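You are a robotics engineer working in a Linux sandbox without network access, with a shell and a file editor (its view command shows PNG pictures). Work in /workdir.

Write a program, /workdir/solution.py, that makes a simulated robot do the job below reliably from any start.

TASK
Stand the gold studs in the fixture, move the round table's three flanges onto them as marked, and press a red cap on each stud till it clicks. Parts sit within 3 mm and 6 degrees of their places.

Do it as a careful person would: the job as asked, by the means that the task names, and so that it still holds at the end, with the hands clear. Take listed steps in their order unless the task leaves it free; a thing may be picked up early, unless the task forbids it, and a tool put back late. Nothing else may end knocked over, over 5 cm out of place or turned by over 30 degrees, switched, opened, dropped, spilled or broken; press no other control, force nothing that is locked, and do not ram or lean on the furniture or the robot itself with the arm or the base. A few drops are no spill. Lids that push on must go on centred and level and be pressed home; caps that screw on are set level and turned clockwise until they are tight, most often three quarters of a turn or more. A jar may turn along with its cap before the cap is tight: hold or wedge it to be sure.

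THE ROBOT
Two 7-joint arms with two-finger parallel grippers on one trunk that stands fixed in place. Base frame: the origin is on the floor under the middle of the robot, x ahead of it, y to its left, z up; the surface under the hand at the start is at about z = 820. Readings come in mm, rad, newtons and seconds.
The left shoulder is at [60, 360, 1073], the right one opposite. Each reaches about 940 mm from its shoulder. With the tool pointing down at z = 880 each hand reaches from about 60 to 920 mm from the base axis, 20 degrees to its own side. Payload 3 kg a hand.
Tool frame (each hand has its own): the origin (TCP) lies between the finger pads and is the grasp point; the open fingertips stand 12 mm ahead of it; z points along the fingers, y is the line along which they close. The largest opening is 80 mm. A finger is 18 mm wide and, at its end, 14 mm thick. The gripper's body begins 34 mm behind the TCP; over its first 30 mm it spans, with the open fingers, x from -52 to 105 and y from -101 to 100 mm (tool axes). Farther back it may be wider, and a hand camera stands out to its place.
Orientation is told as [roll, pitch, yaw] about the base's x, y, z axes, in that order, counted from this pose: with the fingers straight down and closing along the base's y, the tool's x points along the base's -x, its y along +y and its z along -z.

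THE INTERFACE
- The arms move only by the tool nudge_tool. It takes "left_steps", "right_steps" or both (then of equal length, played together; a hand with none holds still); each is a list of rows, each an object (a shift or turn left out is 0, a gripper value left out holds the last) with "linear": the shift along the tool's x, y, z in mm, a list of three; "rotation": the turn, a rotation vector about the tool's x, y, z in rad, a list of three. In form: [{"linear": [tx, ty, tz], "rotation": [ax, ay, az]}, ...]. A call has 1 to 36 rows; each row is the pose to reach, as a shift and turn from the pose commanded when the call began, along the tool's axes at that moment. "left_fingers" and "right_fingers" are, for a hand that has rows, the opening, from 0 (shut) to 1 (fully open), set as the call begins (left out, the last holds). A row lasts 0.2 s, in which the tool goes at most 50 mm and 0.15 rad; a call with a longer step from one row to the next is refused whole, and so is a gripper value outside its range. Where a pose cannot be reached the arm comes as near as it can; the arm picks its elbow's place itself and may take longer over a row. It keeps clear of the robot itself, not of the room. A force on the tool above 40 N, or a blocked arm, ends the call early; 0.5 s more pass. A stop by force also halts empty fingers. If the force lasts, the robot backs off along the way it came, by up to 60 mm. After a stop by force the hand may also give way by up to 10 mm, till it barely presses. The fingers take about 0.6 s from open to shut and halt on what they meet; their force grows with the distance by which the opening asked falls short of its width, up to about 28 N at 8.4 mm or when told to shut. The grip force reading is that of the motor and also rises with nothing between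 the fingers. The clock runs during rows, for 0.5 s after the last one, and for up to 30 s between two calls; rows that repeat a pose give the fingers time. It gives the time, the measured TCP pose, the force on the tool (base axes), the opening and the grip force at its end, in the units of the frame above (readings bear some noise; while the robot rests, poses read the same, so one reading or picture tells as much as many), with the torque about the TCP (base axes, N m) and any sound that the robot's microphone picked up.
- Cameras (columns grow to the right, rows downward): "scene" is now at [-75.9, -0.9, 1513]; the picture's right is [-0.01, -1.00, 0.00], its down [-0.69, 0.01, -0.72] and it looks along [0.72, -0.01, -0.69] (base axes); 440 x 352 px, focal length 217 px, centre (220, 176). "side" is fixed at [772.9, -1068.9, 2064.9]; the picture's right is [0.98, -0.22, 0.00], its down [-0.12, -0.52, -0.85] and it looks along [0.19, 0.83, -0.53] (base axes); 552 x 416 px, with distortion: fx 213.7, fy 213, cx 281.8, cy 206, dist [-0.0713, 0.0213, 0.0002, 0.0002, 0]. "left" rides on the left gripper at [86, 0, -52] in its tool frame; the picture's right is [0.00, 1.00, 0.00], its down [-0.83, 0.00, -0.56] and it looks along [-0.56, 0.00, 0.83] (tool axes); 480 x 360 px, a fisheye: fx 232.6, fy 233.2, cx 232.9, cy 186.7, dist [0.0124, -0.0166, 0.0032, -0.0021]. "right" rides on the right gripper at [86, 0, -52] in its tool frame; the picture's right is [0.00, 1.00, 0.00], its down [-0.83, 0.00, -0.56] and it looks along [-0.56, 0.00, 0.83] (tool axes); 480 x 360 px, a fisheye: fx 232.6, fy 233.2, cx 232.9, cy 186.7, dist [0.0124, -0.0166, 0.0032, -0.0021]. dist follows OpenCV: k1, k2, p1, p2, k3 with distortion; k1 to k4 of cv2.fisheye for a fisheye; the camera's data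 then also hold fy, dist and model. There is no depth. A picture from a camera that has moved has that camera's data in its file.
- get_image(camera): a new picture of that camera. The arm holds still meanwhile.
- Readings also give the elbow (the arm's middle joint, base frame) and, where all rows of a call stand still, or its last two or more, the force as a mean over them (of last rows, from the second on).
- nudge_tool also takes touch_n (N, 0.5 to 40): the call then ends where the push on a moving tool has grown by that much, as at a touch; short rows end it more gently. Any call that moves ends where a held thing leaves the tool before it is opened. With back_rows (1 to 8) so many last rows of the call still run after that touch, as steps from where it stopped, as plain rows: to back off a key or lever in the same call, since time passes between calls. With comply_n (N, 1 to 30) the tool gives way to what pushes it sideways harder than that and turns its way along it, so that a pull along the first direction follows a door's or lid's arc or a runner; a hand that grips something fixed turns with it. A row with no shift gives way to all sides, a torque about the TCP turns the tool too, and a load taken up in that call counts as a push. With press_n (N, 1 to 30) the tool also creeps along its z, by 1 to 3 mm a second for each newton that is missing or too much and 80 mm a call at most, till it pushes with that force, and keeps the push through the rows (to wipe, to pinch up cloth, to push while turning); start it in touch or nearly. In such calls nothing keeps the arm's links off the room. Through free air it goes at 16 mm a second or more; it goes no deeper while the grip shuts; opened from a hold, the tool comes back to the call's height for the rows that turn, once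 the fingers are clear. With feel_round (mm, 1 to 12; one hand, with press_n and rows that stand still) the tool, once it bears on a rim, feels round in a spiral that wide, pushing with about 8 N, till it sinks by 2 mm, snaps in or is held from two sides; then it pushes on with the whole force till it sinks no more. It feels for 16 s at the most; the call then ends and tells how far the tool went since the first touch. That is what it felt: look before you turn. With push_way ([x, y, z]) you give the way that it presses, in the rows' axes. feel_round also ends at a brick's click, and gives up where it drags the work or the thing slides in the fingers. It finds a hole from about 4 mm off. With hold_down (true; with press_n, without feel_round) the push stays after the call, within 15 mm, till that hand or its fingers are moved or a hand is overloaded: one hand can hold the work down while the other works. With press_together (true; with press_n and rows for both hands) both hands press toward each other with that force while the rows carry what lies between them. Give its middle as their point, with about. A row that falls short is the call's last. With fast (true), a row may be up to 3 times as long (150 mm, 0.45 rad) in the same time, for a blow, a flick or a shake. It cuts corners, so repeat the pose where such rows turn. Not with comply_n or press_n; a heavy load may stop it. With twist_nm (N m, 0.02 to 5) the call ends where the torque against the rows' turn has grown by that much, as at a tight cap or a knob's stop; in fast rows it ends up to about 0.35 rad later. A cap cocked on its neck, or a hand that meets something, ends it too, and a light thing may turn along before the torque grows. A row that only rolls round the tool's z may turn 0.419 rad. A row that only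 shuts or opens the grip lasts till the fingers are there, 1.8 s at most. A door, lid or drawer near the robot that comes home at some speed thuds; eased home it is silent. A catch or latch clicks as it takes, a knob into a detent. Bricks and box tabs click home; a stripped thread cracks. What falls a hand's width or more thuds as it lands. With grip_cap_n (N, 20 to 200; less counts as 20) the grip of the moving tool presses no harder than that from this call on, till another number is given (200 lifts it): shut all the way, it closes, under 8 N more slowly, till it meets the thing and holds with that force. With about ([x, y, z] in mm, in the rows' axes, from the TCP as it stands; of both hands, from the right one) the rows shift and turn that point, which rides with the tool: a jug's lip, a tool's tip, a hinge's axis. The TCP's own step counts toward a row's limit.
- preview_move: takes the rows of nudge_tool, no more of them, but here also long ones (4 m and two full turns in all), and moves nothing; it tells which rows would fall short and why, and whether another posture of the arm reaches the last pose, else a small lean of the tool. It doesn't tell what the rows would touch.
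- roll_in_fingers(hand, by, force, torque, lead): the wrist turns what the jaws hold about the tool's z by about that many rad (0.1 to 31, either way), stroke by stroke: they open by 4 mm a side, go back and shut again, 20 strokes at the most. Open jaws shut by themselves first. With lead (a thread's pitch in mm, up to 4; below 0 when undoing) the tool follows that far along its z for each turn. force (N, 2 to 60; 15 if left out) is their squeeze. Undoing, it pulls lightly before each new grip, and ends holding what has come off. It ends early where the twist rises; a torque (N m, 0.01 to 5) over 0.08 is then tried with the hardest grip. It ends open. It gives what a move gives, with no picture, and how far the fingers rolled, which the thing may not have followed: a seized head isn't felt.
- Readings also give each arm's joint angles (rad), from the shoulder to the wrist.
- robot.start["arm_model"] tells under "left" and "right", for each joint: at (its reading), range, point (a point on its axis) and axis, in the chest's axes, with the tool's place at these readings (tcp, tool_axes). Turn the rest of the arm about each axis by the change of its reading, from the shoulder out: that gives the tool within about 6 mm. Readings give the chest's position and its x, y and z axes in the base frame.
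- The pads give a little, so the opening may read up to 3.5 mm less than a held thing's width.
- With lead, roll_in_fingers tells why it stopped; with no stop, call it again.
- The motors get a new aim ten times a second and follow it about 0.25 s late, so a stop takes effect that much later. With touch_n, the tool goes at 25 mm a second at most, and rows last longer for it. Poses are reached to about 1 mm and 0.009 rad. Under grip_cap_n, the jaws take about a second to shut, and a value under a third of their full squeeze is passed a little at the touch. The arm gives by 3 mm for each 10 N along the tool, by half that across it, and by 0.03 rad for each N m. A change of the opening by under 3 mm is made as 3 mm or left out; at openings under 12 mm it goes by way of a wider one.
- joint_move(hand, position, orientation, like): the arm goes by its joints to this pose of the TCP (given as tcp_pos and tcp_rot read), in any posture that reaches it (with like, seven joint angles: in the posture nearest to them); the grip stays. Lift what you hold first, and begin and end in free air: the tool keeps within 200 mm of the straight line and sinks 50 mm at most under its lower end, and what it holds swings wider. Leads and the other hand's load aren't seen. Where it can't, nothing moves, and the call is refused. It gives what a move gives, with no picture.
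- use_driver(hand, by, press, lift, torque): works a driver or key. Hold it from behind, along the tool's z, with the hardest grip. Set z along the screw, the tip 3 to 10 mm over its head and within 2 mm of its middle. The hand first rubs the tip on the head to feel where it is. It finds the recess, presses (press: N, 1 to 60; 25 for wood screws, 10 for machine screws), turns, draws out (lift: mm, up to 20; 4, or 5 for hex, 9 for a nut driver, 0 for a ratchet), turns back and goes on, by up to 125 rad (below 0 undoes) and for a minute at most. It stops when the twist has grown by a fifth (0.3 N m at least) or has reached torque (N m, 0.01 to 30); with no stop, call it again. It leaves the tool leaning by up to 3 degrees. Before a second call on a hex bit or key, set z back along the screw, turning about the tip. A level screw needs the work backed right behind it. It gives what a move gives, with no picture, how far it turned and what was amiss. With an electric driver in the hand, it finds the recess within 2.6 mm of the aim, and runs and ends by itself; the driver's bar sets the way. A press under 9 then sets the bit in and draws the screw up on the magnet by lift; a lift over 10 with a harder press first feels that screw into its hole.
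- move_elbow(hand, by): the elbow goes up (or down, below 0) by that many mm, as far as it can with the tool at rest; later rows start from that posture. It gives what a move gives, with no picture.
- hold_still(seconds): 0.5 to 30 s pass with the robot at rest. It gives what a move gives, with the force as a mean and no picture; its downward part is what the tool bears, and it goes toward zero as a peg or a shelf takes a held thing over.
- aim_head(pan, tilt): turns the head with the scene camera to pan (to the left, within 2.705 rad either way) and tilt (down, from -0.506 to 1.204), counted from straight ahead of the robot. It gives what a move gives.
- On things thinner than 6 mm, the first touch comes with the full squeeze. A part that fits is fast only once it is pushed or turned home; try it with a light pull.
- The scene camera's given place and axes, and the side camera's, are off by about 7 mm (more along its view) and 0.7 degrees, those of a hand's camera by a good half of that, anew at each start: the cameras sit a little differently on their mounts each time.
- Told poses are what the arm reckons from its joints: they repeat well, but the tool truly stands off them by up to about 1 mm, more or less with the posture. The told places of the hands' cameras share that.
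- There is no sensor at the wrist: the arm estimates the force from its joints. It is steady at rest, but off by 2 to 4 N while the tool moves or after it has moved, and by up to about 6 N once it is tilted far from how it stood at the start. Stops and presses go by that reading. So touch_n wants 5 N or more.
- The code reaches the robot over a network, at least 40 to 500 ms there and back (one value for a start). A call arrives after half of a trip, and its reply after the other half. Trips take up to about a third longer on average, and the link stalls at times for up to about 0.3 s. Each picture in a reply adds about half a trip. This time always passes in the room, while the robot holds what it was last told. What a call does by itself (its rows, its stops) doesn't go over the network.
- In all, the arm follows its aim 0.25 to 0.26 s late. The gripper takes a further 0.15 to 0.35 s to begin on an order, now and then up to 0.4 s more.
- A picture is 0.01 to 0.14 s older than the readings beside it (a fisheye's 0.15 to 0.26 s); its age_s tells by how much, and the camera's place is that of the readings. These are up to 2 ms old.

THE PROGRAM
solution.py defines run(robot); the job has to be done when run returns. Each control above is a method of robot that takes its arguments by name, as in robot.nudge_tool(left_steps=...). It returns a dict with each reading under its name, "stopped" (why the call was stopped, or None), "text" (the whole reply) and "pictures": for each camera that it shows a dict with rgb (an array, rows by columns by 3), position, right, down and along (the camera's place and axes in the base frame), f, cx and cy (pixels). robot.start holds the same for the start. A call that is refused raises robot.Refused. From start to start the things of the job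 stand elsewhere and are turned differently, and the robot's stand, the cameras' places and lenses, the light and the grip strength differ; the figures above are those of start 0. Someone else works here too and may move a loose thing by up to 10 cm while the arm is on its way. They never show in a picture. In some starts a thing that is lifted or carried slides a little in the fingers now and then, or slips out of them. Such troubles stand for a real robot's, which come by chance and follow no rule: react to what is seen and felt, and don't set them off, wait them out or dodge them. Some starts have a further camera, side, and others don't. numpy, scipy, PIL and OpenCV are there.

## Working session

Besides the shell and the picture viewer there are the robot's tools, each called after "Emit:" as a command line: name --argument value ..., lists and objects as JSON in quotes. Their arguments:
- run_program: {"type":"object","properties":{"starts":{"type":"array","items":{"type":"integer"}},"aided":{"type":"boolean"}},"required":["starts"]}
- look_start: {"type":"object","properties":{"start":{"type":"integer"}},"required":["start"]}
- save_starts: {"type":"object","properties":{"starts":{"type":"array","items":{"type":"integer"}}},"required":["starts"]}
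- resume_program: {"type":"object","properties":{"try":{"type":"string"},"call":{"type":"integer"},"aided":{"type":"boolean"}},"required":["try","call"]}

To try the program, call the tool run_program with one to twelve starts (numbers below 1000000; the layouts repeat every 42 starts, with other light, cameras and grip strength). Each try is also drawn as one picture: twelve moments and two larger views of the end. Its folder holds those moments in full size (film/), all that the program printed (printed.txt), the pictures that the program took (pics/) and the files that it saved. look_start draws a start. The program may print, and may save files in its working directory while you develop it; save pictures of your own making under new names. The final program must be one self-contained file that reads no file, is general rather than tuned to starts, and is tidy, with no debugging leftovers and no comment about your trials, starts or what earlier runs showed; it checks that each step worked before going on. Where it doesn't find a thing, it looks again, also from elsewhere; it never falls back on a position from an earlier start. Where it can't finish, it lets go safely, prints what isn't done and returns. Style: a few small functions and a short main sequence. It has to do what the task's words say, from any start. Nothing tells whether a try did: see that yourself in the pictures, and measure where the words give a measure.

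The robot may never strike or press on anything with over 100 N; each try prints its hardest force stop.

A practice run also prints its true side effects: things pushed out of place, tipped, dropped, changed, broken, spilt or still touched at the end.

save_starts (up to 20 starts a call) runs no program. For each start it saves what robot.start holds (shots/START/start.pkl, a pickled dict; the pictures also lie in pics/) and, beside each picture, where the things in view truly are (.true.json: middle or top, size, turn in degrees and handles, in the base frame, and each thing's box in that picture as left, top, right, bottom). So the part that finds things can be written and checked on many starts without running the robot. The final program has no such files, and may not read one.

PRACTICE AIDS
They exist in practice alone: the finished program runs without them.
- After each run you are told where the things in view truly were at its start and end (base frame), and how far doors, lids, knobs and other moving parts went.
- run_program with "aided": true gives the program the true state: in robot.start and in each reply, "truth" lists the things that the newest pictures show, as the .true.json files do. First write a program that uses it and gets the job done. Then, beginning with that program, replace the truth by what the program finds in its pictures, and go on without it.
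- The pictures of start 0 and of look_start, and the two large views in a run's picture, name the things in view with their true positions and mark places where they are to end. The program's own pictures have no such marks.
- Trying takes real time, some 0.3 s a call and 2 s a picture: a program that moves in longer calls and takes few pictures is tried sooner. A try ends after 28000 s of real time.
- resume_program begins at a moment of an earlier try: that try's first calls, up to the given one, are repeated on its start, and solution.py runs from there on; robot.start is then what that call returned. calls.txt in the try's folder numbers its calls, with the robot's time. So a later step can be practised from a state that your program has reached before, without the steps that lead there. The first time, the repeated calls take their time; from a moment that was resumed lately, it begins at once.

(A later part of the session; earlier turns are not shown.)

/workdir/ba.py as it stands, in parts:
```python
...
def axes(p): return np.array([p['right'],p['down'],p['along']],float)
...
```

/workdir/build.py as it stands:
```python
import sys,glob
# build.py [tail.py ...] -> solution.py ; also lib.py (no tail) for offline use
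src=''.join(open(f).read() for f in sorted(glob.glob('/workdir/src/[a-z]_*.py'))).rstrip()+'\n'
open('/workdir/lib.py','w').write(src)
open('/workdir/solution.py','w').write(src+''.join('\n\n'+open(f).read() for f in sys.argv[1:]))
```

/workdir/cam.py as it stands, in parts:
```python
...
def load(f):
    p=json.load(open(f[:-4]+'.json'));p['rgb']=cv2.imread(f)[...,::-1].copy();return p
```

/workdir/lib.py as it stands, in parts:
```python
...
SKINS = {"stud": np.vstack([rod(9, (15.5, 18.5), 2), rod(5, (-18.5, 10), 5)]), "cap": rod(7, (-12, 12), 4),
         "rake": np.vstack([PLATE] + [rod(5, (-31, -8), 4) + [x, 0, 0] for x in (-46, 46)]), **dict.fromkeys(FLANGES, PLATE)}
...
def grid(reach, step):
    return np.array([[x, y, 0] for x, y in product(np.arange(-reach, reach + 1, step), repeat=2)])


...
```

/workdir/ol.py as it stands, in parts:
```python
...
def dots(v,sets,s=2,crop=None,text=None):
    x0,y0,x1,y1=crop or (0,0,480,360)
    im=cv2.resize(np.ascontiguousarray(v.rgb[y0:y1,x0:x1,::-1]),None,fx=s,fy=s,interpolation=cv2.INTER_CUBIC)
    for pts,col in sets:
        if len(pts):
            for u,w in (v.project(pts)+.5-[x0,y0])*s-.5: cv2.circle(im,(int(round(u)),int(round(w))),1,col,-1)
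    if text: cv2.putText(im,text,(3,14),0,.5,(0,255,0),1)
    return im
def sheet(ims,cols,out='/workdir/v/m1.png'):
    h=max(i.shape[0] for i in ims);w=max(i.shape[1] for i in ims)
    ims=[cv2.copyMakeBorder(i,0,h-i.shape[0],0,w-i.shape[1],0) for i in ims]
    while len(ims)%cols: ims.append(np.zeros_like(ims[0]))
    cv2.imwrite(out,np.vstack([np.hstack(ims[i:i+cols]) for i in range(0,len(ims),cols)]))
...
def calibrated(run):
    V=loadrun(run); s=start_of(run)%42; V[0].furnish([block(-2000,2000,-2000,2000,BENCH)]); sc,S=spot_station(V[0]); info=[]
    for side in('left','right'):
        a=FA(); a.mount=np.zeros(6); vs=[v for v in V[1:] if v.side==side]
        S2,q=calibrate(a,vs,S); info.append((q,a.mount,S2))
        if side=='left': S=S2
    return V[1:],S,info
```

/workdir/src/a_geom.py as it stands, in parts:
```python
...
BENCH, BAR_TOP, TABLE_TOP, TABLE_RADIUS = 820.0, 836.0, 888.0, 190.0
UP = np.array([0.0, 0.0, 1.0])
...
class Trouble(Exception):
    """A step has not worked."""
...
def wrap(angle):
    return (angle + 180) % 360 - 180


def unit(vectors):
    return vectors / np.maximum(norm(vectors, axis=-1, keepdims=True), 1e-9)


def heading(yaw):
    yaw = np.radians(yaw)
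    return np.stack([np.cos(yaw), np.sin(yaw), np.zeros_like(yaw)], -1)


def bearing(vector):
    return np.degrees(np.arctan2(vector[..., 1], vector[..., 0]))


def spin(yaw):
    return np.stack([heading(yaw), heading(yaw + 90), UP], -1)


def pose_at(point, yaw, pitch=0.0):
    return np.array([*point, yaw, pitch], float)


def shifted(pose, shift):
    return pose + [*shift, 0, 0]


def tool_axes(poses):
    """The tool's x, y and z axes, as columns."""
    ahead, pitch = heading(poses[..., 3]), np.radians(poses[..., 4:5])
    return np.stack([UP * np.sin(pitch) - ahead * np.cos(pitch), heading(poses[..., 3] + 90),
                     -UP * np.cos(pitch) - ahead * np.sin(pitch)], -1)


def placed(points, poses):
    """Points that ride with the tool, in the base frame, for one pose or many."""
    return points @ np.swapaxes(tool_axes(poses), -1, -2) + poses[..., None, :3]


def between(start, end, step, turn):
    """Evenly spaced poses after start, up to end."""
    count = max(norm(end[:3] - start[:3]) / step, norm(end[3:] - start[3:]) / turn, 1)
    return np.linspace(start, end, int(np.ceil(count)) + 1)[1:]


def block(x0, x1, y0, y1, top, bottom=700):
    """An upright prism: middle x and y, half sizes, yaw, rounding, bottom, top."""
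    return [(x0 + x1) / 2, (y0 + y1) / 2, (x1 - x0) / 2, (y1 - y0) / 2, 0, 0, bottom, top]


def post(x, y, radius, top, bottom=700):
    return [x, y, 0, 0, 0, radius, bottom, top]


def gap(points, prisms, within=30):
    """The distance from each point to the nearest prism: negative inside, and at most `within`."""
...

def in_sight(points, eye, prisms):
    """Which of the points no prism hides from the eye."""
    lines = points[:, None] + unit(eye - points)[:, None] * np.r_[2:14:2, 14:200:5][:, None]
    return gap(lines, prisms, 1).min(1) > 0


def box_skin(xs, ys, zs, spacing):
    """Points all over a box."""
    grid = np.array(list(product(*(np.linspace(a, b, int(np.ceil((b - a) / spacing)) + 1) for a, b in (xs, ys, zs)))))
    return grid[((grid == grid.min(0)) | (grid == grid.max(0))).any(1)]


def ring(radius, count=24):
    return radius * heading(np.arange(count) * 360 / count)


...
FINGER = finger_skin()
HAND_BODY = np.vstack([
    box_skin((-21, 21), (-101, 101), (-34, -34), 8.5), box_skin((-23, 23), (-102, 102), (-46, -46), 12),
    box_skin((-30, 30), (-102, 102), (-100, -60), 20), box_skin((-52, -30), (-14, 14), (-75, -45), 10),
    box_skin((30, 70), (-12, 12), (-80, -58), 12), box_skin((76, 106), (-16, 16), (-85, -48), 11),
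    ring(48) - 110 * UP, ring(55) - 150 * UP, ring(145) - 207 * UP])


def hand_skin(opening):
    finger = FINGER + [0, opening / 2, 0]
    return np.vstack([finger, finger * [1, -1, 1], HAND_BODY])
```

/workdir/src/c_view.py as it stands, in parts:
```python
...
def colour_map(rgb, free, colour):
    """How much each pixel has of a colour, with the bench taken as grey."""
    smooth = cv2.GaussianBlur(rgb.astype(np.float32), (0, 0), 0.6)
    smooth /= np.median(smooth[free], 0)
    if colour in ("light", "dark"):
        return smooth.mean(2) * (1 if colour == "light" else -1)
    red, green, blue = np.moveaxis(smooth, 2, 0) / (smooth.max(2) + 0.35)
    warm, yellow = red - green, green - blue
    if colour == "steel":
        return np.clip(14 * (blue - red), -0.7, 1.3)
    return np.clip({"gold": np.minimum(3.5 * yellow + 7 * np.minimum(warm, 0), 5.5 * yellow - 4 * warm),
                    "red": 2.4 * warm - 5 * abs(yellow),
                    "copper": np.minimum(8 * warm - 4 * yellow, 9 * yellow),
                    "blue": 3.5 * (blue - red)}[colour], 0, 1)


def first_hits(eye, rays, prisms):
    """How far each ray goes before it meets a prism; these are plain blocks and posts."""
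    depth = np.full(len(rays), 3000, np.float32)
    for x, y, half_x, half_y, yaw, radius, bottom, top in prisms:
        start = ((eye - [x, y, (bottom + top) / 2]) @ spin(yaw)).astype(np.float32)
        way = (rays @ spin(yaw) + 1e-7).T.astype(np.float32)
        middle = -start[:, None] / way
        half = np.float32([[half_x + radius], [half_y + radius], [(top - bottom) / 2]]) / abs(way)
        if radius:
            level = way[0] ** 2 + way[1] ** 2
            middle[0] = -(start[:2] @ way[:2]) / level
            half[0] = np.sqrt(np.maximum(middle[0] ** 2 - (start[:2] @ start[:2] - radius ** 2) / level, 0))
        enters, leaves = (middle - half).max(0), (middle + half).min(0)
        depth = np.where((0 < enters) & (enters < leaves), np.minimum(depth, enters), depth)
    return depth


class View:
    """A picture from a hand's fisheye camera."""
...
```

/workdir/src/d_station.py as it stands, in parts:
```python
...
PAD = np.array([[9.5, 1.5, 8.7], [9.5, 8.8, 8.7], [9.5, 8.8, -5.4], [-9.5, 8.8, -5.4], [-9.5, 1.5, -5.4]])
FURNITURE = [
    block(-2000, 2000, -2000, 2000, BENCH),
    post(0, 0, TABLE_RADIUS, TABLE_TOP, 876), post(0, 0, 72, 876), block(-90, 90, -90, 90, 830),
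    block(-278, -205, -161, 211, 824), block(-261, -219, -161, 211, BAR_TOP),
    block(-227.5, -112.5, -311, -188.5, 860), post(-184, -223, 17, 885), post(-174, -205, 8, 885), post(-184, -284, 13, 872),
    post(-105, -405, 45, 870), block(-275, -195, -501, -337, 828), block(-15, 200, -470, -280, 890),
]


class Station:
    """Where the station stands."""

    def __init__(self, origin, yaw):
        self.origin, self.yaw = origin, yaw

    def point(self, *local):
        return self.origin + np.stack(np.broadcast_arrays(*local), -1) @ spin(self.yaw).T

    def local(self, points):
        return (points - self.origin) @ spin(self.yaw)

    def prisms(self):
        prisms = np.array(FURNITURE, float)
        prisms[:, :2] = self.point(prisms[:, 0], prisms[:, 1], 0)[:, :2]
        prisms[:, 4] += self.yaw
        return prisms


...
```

```bash
cd /workdir; cat t_det.py t_survey.py; ls runs; python -c "
import json;A=json.load(open('all_truth.json'));print(type(A));k=list(A)[0] if isinstance(A,dict) else 0;print(A[k])"
```

```text
from ol import *
import sys
E=[]
for r in sys.argv[1:] or sorted(r.split('/')[-1] for r in glob.glob('runs/019_*')):
    V,S,info=calibrated(r); t=time.time()
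    def allowed(kind,p):
        x,y,z=S.local(p)
        if kind in FLANGES: return np.hypot(x,y)<190 and z>880
        return -520<x<-40 and -720<y<260 and z<875
    parts=[]
    for k in FLANGES+('stud','cap'): parts+=discover(k,V,parts,allowed)
    print(r,[round(float(i[0]),2) for i in info],info[1][2].origin-S.origin,round(time.time()-t,1))
    T=list(ALL[str(start_of(r))]); used=set()
    for p in parts:
        c=[(norm(np.array(t['centre'])-p.pose[:3]),i) for i,t in enumerate(T) if KIND[t['name']]==p.kind]; d,i=min(c); t=T[i]
        sup=np.round(p.support(V),2)
        if d>8: print('   FALSE',p.kind,S.local(p.pose[:3]),p.pose[3:],sup); continue
        used.add(i); ey=(p.pose[3]-t['yaw']-(0 if p.flat else 90)+90)%180-90 if p.flat or p.lying else 0
        e=p.pose[:3]-t['centre']; E.append([*e,ey,*sup,['stud','cap',*FLANGES].index(p.kind)])
        if d>2.2 or abs(ey)>4 or p.lying!=(t['tilt']>45): print('   off',p.kind,S.local(p.pose[:3]),e,round(ey,1),round(p.pose[4]),t['tilt'],sup)
    for i,t in enumerate(T):
        if i not in used: print('   MISSED',t['name'],S.local(np.array(t['centre'])),t['tilt'])
E=np.array(E)
for k in range(5): print(k,E[E[:,-1]==k].mean(0),E[E[:,-1]==k].std(0),E[E[:,-1]==k].min(0)[4:6])
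def run(robot):
    c=Cell(robot); L,R=c.left,c.right
    c.park(R); L.move(pose_at([480,180,1150],0)); v=L.look(); score,c.station=spot_station(v); log(score,c.station.origin,c.station.yaw); S=c.station
    for x,y,yaw,el,d in [(-250,30,75,55,200),(-230,20,0,68,200),(-40,0,-20,65,270),(-110,0,-170,85,260),(-235,-120,-90,58,200)]:
        v=c.look_at(L,S.point(x,y,830),yaw,el,d); log(x,y,yaw,v is not None,np.array(L.joints))
    for b in (178,198,214):
        v=c.look_at(L,S.point(*(150*heading(b))[:2],830),b-180,30,215); log(b,v is not None,np.array(L.joints))
    for x,y,yaw,el,d in [(-240,-270,0,65,220),(-130,-270,90,75,230),(-110,-330,175,72,220),(-160,-520,175,72,220),(-180,-940,150,65,190),(-180,-940,90,75,190),(-240,-500,0,65,220),(-170,-420,-70,65,230)]:
        v=c.look_at(R,S.point(x,y,830),yaw,el,d); log(x,y,yaw,v is not None,np.array(R.joints))
002_start1
005_start0
006_start0
007_start0
008_start0
009_start0
010_start0
011_start0
012_start0
013_start0
014_start0
015_start0
016_start0
017_start0
018_start0
018_start30
019_start12
019_start14
019_start18
019_start19
019_start21
019_start3
019_start33
019_start37
019_start38
019_start4
019_start40
019_start41
020_start0
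021_start0
<class 'dict'>
[{'name': 'gold stud', 'centre': [634.0, 267.0, 827.0], 'size': [18.0, 18.0, 37.0], 'yaw': 91.0, 'tilt': 97, 'foot_top_z': [812.0, 842.0]}, {'name': 'gold stud', 'centre': [651.0, 218.0, 838.0], 'size': [18.0, 18.0, 37.0], 'yaw': -99.0, 'tilt': 0, 'foot_top_z': [820.0, 857.0]}, {'name': 'gold stud', 'centre': [547.0, 35.0, 838.0], 'size': [18.0, 18.0, 37.0], 'yaw': -56.0, 'tilt': 0, 'foot_top_z': [820.0, 857.0]}, {'name': 'gold stud', 'centre': [574.0, -15.0, 838.0], 'size': [18.0, 18.0, 37.0], 'yaw': 151.0, 'tilt': 0, 'foot_top_z': [820.0, 857.0]}, {'name': 'gold stud', 'centre': [655.0, -261.0, 838.0], 'size': [18.0, 18.0, 37.0], 'yaw': -24.0, 'tilt': 0, 'foot_top_z': [820.0, 857.0]}, {'name': 'gold stud', 'centre': [725.0, 21.0, 838.0], 'size': [18.0, 18.0, 37.0], 'yaw': 55.0, 'tilt': 0, 'foot_top_z': [820.0, 857.0]}, {'name': 'brass flange', 'centre': [748.0, 196.0, 893.0], 'size': [118.0, 71.0, 6.0], 'yaw': 13.0, 'tilt': 3, 'foot_top_z': [887.0, 899.0]}, {'name': 'copper flange', 'centre': [832.0, 358.0, 894.0], 'size': [118.0, 71.0, 6.0], 'yaw': 16.0, 'tilt': 4, 'foot_top_z': [886.0, 901.0]}, {'name': 'blue flange', 'centre': [684.0, 345.0, 894.0], 'size': [118.0, 71.0, 6.0], 'yaw': 73.0, 'tilt': 3, 'foot_top_z': [888.0, 900.0]}, {'name': 'red thread cap', 'centre': [672.0, -205.0, 827.0], 'size': [14.0, 14.0, 24.0], 'yaw': 176.0, 'tilt': 90, 'foot_top_z': [818.0, 835.0]}, {'name': 'red thread cap', 'centre': [603.0, 107.0, 831.0], 'size': [14.0, 14.0, 24.0], 'yaw': -93.0, 'tilt': 93, 'foot_top_z': [823.0, 838.0]}, {'name': 'red thread cap', 'centre': [713.0, -65.0, 827.0], 'size': [14.0, 14.0, 24.0], 'yaw': 29.0, 'tilt': 90, 'foot_top_z': [818.0, 835.0]}, {'name': 'red thread cap', 'centre': [703.0, -210.0, 827.0], 'size': [14.0, 14.0, 24.0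], 'yaw': -155.0, 'tilt': 90, 'foot_top_z': [818.0, 835.0]}, {'name': 'red thread cap', 'centre': [726.0, 90.0, 827.0], 'size': [14.0, 14.0, 24.0], 'yaw': 67.0, 'tilt': 90, 'foot_top_z': [818.0, 835.0]}, {'name': 'red thread cap', 'centre': [550.0, -325.0, 827.0], 'size': [14.0, 14.0, 24.0], 'yaw': 144.0, 'tilt': 90, 'foot_top_z': [819.0, 835.0]}]
```

View /workdir/start0/pics/000_scene.png

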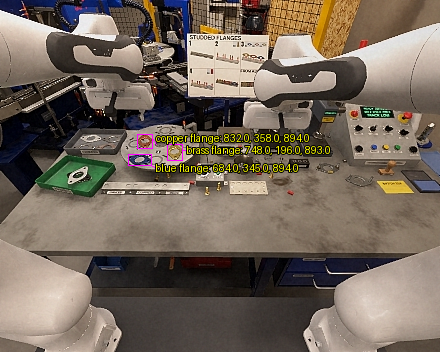

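```bash
cd /workdir; cat t_sheet.py; python t_sheet.py 019_start3 1,2,3,4,5,7,9,11,13 1 3
```

```text
from ol import *
import sys
V=loadrun(sys.argv[1]); idx=[int(a) for a in sys.argv[2].split(',')] if len(sys.argv)>2 and sys.argv[2]!='all' else range(len(V))
s=float(sys.argv[3]) if len(sys.argv)>3 else 1
sheet([dots(V[i],[],s,text=str(i)+' '+V[i].side) for i in idx],int(sys.argv[4]) if len(sys.argv)>4 else 4)
```

View /workdir/v/m1.png

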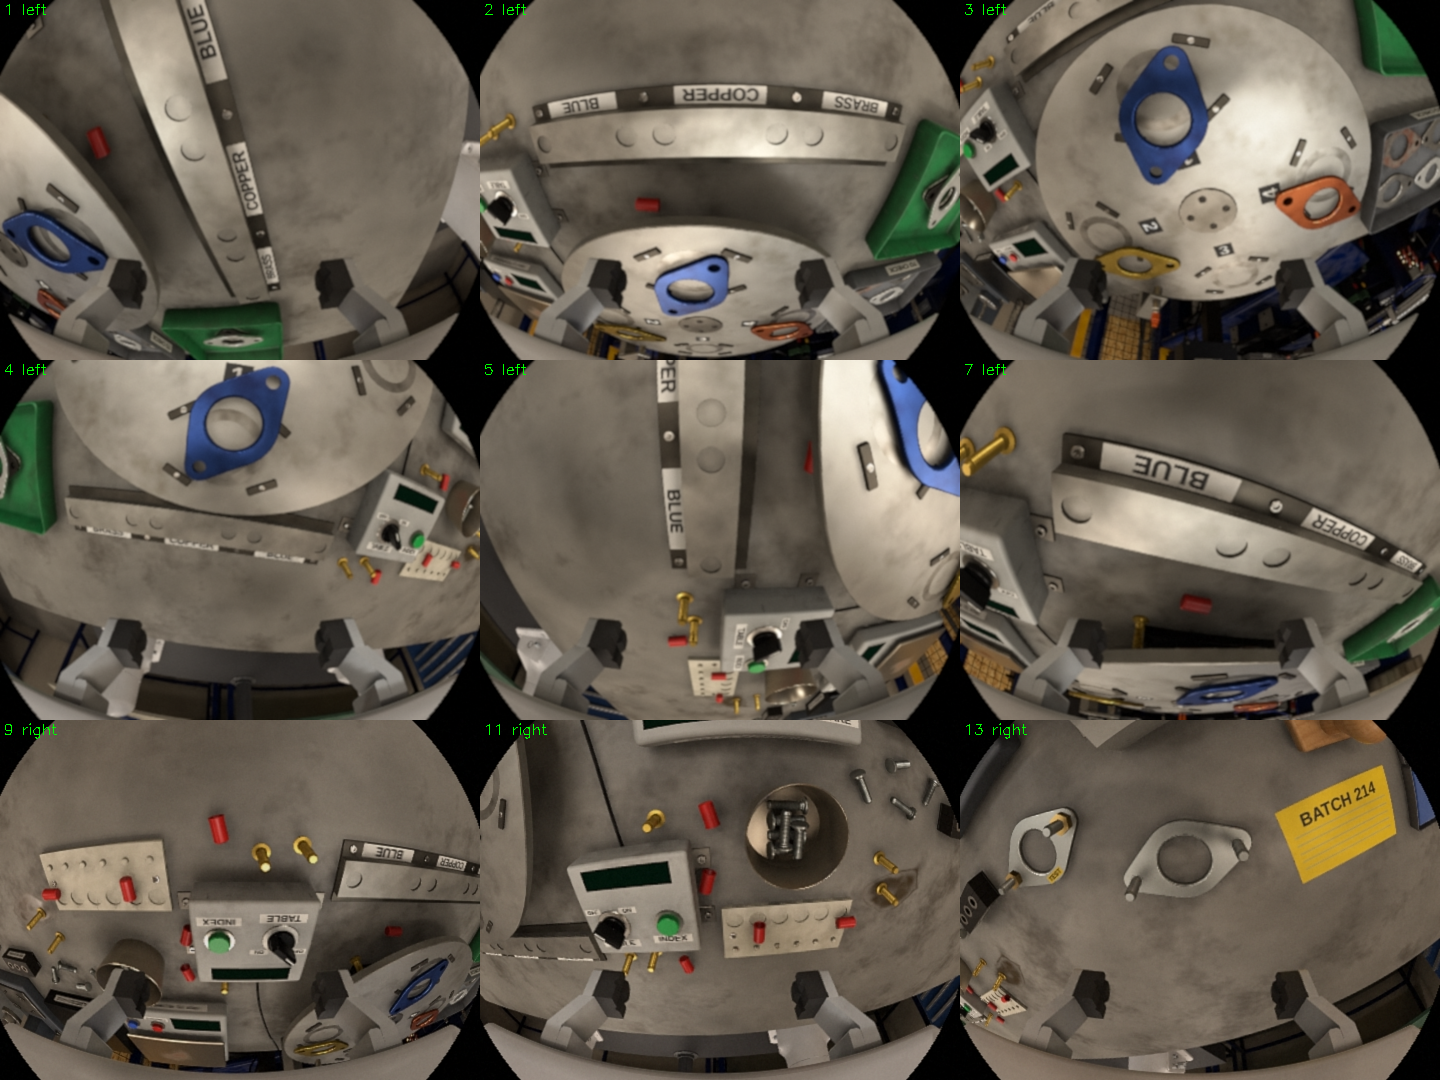

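```bash
cd /workdir; python - <<'E'
import json,numpy as np,collections
A=json.load(open('all_truth.json'));C=json.load(open('centres.json'))
print(type(C), list(C.items())[:2] if isinstance(C,dict) else C[:2])
cnt=collections.Counter()
for k,T in A.items():
    for t in T: cnt[(t['name'][:9],round(t['tilt']/10)*10)]+=1
print(sorted(cnt.items()))
for k,T in A.items():
    c=np.array(C[k] if isinstance(C,dict) else C[int(k)])[:2]
    for t in T:
        if 'cap' in t['name'] and (abs(t['tilt']-90)>6 or t['centre'][2]>829) or 'stud' in t['name'] and (t['tilt'] not in (0,97) or t['centre'][2] not in (827,838,839)): print(k,t['name'][:4],np.array(t['centre'])-[*c,0],t['tilt'],t['yaw'],end=' | ')
E
```

```text
<class 'dict'> [('0', [815.0, 275.0]), ('1', [765.0, 225.0])]
[(('blue flan', 0), 42), (('brass fla', 0), 42), (('copper fl', 0), 42), (('gold stud', 0), 235), (('gold stud', 100), 17), (('red threa', 70), 1), (('red threa', 80), 1), (('red threa', 90), 241), (('red threa', 100), 4), (('red threa', 110), 3), (('red threa', 120), 1)]
0 red  [-212. -168.  831.] 93 -93.0 | 1 red  [-267. -397.  835.] 90 179.0 | 2 red  [-210.  -62.  831.] 90 6.0 | 2 red  [ -83. -229.  830.] 105 46.0 | 3 red  [-228. -380.  835.] 90 85.0 | 3 red  [-224. -494.  835.] 90 1.0 | 6 gold [-132. -326.  841.] 0 135.0 | 7 gold [-213. -460.  843.] 0 -90.0 | 9 gold [-206.  -23.  842.] 0 155.0 | 9 red  [-219. -346.  835.] 90 -36.0 | 10 red  [-271.  -89.  831.] 90 -174.0 | 10 red  [-220. -341.  835.] 90 22.0 | 11 red  [-208.  -91.  831.] 90 4.0 | 11 red  [-206. -418.  835.] 90 -20.0 | 12 gold [-133. -176.  841.] 0 80.0 | 12 red  [-216. -482.  835.] 90 162.0 | 13 gold [-271. -104.  842.] 0 13.0 | 13 red  [-241. -377.  835.] 90 157.0 | 15 red  [-215. -379.  834.] 95 77.0 | 15 red  [-211. -455.  834.] 100 -149.0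 | 15 red  [-275. -328.  831.] 116 77.0 | 16 gold [-213. -379.  843.] 0 -90.0 | 17 gold [-201. -326.  841.] 0 -57.0 | 17 red  [-244. -367.  835.] 90 5.0 | 18 red  [-219. -441.  835.] 90 88.0 | 19 red  [-203. -393.  835.] 90 118.0 | 20 red  [-271. -129.  831.] 90 -12.0 | 21 red  [-233. -482.  835.] 90 -102.0 | 23 gold [-213. -406.  843.] 0 -90.0 | 24 gold [-213. -487.  843.] 0 -90.0 | 24 red  [-226. -326.  834.] 93 104.0 | 25 red  [-245. -339.  835.] 90 -128.0 | 26 red  [-140. -330.  830.] 90 -5.0 | 26 red  [-228. -338.  835.] 90 24.0 | 26 red  [-240. -441.  835.] 90 -50.0 | 27 gold [-136. -172.  841.] 0 77.0 | 27 red  [-252. -389.  835.] 90 -48.0 | 28 gold [-213. -379.  843.] 0 -90.0 | 28 red  [-261. -472.  835.] 90 62.0 | 28 red  [-198. -341.  835.] 90 -144.0 | 29 red  [-254. -450.  835.] 90 -112.0 | 30 gold [-207.  -61.  842.] 0 176.0 | 30 red  [-222. -394.  835.] 90 -122.0 | 31 red  [-231. -364.  835.] 90 85.0 | 32 gold [-213. -487.  843.] 0 -90.0 | 32 red  [-227. -354.  835.] 90 -84.0 | 33 red  [-282.  -94.  830.] 106 -162.0 | 34 gold [-273.  -59.  842.] 0 52.0 | 34 red  [-228. -322.  828.] 83 80.0 | 35 red  [-274. -450.  835.] 90 -118.0 | 35 red  [-256. -325.  831.] 70 145.0 | 36 red  [-214. -480.  834.] 102 -177.0 | 36 red  [-204. -330.  833.] 106 74.0 | 37 gold [-277. -101.  842.] 0 -6.0 | 37 red  [-223. -367.  835.] 90 121.0 | 39 gold [-271. -160.  842.] 0 -146.0 | 41 red  [-212. -151.  831.] 90 180.0 | 41 red  [-280.  -33.  831.] 111 -133.0 | 
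```

```bash
cd /workdir; python - <<'E'
import re
p='src/a_geom.py'; s=open(p).read()
a=s.index('def in_sight'); b=s.index('def box_skin')
s=s[:a]+s[b:]
a=s.index('HAND_BODY = ')
s=s[:a]+'''HAND_BODY = np.vstack([
    box_skin((-21, 21), (-101, 101), (-34, -34), 8.5), box_skin((-23, 23), (-102, 102), (-44, -44), 12),
    *(box_skin((x, x), (-102, 102), (-100, -55), 15) for x in (-29, 29)), box_skin((-52, -30), (-14, 14), (-75, -45.5), 11),
    box_skin((30, 70), (-12, 12), (-80, -58), 14), box_skin((76, 106), (-16, 16), (-85, -48), 12.5),
    ring(48) - 110 * UP, ring(55) - 150 * UP])


def hand_skin(opening):
    finger = FINGER + [0, opening / 2, 0]
    return np.vstack([finger, finger * [1, -1, 1], HAND_BODY])


def room(skin, poses, prisms, within=8):
    """For each pose: how far the skin keeps from the prisms."""
    return gap(placed(skin, poses), prisms, within).min(-1)


def trace(path, step=6.0, turn=4.0):
    """Poses close together along a path, without its first one."""
    return np.vstack([between(a, b, step, turn) for a, b in zip(path, path[1:])])
'''
s=s.replace('''def box_skin(''','''def widened(prisms, margin):
    return prisms + [0, 0, 0, 0, 0, margin, 0, 0]


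def combinations(*choices):
    """Every combination of the choices, as one array for each of them."""
    return [grid.ravel() for grid in np.meshgrid(*choices, indexing="ij")]


def box_skin(''')
s=s.replace('''def pose_at(point, yaw, pitch=0.0):
    return np.array([*point, yaw, pitch], float)


def shifted(pose, shift):
    return pose + [*shift, 0, 0]
''','''def pose_at(point, yaw, pitch=0.0):
    """One pose, or many."""
    return np.stack(np.broadcast_arrays(*np.asarray(point, float).T, yaw, pitch), -1)


def shifted(pose, shift):
    return pose + pose_at(shift, 0)
''')
open(p,'w').write(s)
E
cat > src/b_arm.py <<'E'


# ---------------------------------------------------------------- arms

class Arm:
    """One arm with its hand and camera."""

    def __init__(self, robot, side):
        self.robot, self.side, self.sign = robot, side, 1 if side == "left" else -1
        self.shoulder = np.array([60.0, 360.0 * self.sign, 1073.0])
        self.rest = pose_at([400, 480 * self.sign, 1080], 0)
        self.mount, self.bias = np.zeros(6), np.zeros(3)
        self.opening, self.held, self.grip = 80.0, None, None
        self.note(robot.start, self.rest)

    @property
    def parked(self):
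        return norm(self.pose - self.rest) < 10

    def note(self, reply, expected):
        """Takes the readings; the yaw is counted on, so that it tells how far the wrist is wound."""
        self.axes = Rotation.from_euler("xyz", reply[self.side + "_tcp_rot"]).as_matrix() * [-1, 1, -1]
        yaw = expected[3] + wrap(bearing(self.axes[:, 1]) - 90 - expected[3])
        pitch = np.degrees(np.arctan2(self.axes[2, 0], -self.axes[2, 2]))
        self.pose = pose_at(reply[self.side + "_tcp_pos"] + self.bias, yaw, pitch)
        self.width = reply[self.side + "_grip_width"]
        return reply

    def rows(self, poses):
        turns = Rotation.from_matrix(self.axes.T @ tool_axes(poses)).as_rotvec()
        for before, turn in zip(turns, turns[1:]):
            if norm(turn - before) > np.pi:
                turn -= 2 * np.pi * unit(turn)
        shifts = (poses[:, :3] - self.pose[:3]) @ self.axes
        return {self.side + "_steps": [{"linear": s.tolist(), "rotation": t.tolist()} for s, t in zip(shifts, turns)]}

    def nudge(self, poses, **options):
        reply = self.robot.nudge_tool(**self.rows(poses), **options)
        return self.note(reply, (self.pose + poses[-1]) / 2)

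    def move(self, goal, step=40.0, **options):
        """Goes straight to the goal; raises Trouble if it is stopped or falls short."""
        while True:
            poses = between(self.pose, goal, step, 7.5)
            aim = poses[:22][-1]
            reply = self.nudge(poses[:22], **options)
            if reply["stopped"] or norm(self.pose[:3] - aim[:3]) > 6 or norm(self.pose[3:] - aim[3:]) > 3:
                raise Trouble(f"the {self.side} hand did not get there ({reply['stopped'] or 'out of reach'})")
            if len(poses) <= 22:
                return reply

    def feel(self, path, force=7):
        """Goes slowly along the path; tells whether it touched something on the way."""
        path = [self.pose, *path]
        length = sum(norm(b[:3] - a[:3]) for a, b in zip(path, path[1:]))
        return bool(self.nudge(trace(path, max(3.5, length / 30), 3), touch_n=force)["stopped"])

    def press(self, force, rows=4, **options):
        return self.nudge(np.tile(self.pose, (rows, 1)), press_n=force, **options)

    def fingers(self, opening):
        self.opening = opening
        self.nudge(self.pose[None], **{self.side + "_fingers": opening / 80})

    def look(self):
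        self.note(self.robot.hold_still(seconds=0.5), self.pose)
        return View(self.robot.get_image(camera=self.side)["pictures"][self.side], self)

    def can_follow(self, path):
        try:
            return "every row is in reach" in self.robot.preview_move(**self.rows(trace([self.pose, *path], 200, 25)))["text"]
        except self.robot.Refused:
            return False

    def wound(self, poses):
        """The same poses, with each yaw counted from the middle of the wrist's range."""
        middle = bearing(poses[..., :3] - self.shoulder) - 45 * self.sign
        return pose_at(poses[..., :3], middle + wrap(poses[..., 3] - middle), poses[..., 4])

    def strain(self, poses):
        """How awkward poses are for this arm: 0 is easy, and from 100 on they are out of reach."""
        tool = tool_axes(poses)[..., 2]
        hub = poses[..., :3] - 207 * tool - self.shoulder
        outward = heading(bearing(hub))
        forward = np.sum(tool * outward, -1)
        wrist = hub - 88 * unit(outward - tool * forward[..., None])
        reach = norm(wrist, axis=-1)
        forearm = np.arcsin(wrist[..., 2] / reach) - np.arccos(np.minimum((reach ** 2 + 47624) / (785.6 * reach), 1))
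        bend = np.degrees(forearm - np.arctan2(tool[..., 2], forward)) - 12
        twist = wrap(self.sign * (poses[..., 3] - bearing(hub)) + 45)
        return (np.maximum(reach - 670, 0) * 2 + np.maximum(340 - reach, 0) + np.maximum(15 - bend, 0) * 2
                + np.maximum(abs(twist) - 130, 0) * 3)

    def take(self, part):
        """Notes how the part sits in the hand."""
        self.held, self.grip = part, pose_at((part.pose[:3] - self.pose[:3]) @ self.axes, *(part.pose[3:] - self.pose[3:]))

    def carried(self, poses):
        """The held part's poses for poses of the hand."""
        return pose_at(placed(self.grip[None, :3], poses)[..., 0, :], *(poses[..., 3:] + self.grip[3:]).T)

    def load(self):
        """Points on what the hand holds, in the tool's frame."""
        if not self.held:
            return np.zeros((0, 3))
        return (placed(SKINS[self.held.kind], self.carried(self.pose)) - self.pose[:3]) @ tool_axes(self.pose)
E
python - <<'E'
p='/workdir/src/c_view.py'; s=open(p).read()
a=s.index('    warm, yellow = red'); b=s.index('def first_hits')
s=s[:a]+'''    warm, yellow = red - green, green - blue
    if colour == "steel":
        return np.clip(14 * (blue - red), -0.7, 1.3)
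    return np.clip({"gold": np.minimum(3.5 * yellow + 7 * np.minimum(warm, 0), 5.5 * yellow - 4 * warm),
                    "red": 2.4 * warm - 5 * abs(yellow),
                    "warm": 3.2 * (red - blue),
                    "ruddy": warm / np.maximum(red - blue, 0.1),
                    "blue": 3.5 * (blue - red)}[colour], 0, 1)


'''+s[b:]
open(p,'w').write(s)
p='/workdir/src/d_station.py'; s=open(p).read()
a=s.index('FURNITURE = ['); b=s.index('class Station')
s=s[:a]+'''FURNITURE = [
    block(-510, 2000, -2000, 2000, BENCH),
    post(0, 0, TABLE_RADIUS, TABLE_TOP, 876), post(0, 0, 72, 876), block(-90, 90, -90, 90, 830),        # round table
    block(-278, -205, -161, 211, 824), block(-261, -219, -161, 211, BAR_TOP),                           # fixture
    block(-227.5, -112.5, -311, -188.5, 860), post(-184, -223, 17, 885), post(-174, -205, 8, 885),      # control box
    post(-184, -284, 13, 872), block(-145, -124, -329, -170, 823), block(-216, -194, -329, -170, 823),
    block(-112, 0, -241, -228, 824), post(-105, -405, 45, 870), block(-275, -195, -501, -337, 828),     # cable, cup, plate
    block(-15, 200, -470, -280, 890), block(-90, -30, -620, -475, 830), block(-95, -50, -730, -640, 850),    # scale, bolts, gauge
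    block(-135, -55, -885, -765, 858), block(0, 200, -900, -520, 1150), block(-270, 200, 225, 450, 865),     # test rig, trays
]


'''+s[b:]
open(p,'w').write(s)
E
python build.py; cat > t_x.py <<'E'
from ol import *
V,S,info=calibrated('019_start3')
print([i[0] for i in info])
def wire(v):
    pts=[]
    for x,y,hx,hy,yaw,r,b,t in S.prisms()[1:]:
        if r: pts.append(ring(r,60)+[x,y,t])
        else: pts.append(box_skin((-hx,hx),(-hy,hy),(0,0),5)[lambda:0] if 0 else np.vstack([np.linspace(a,b,30) for a,b in zip([[-hx,-hy,0],[hx,-hy,0],[hx,hy,0],[-hx,hy,0]],[[hx,-hy,0],[hx,hy,0],[-hx,hy,0],[-hx,-hy,0]])])@spin(yaw).T+[x,y,t])
    return np.vstack(pts)
sheet([dots(V[i],[(wire(V[i]),(0,255,0))],1.6) for i in (3,10,11,12)],2)
E
python t_x.py
```

```text
[np.float64(0.9235751295336787), np.float64(0.9396267837541163)]
```

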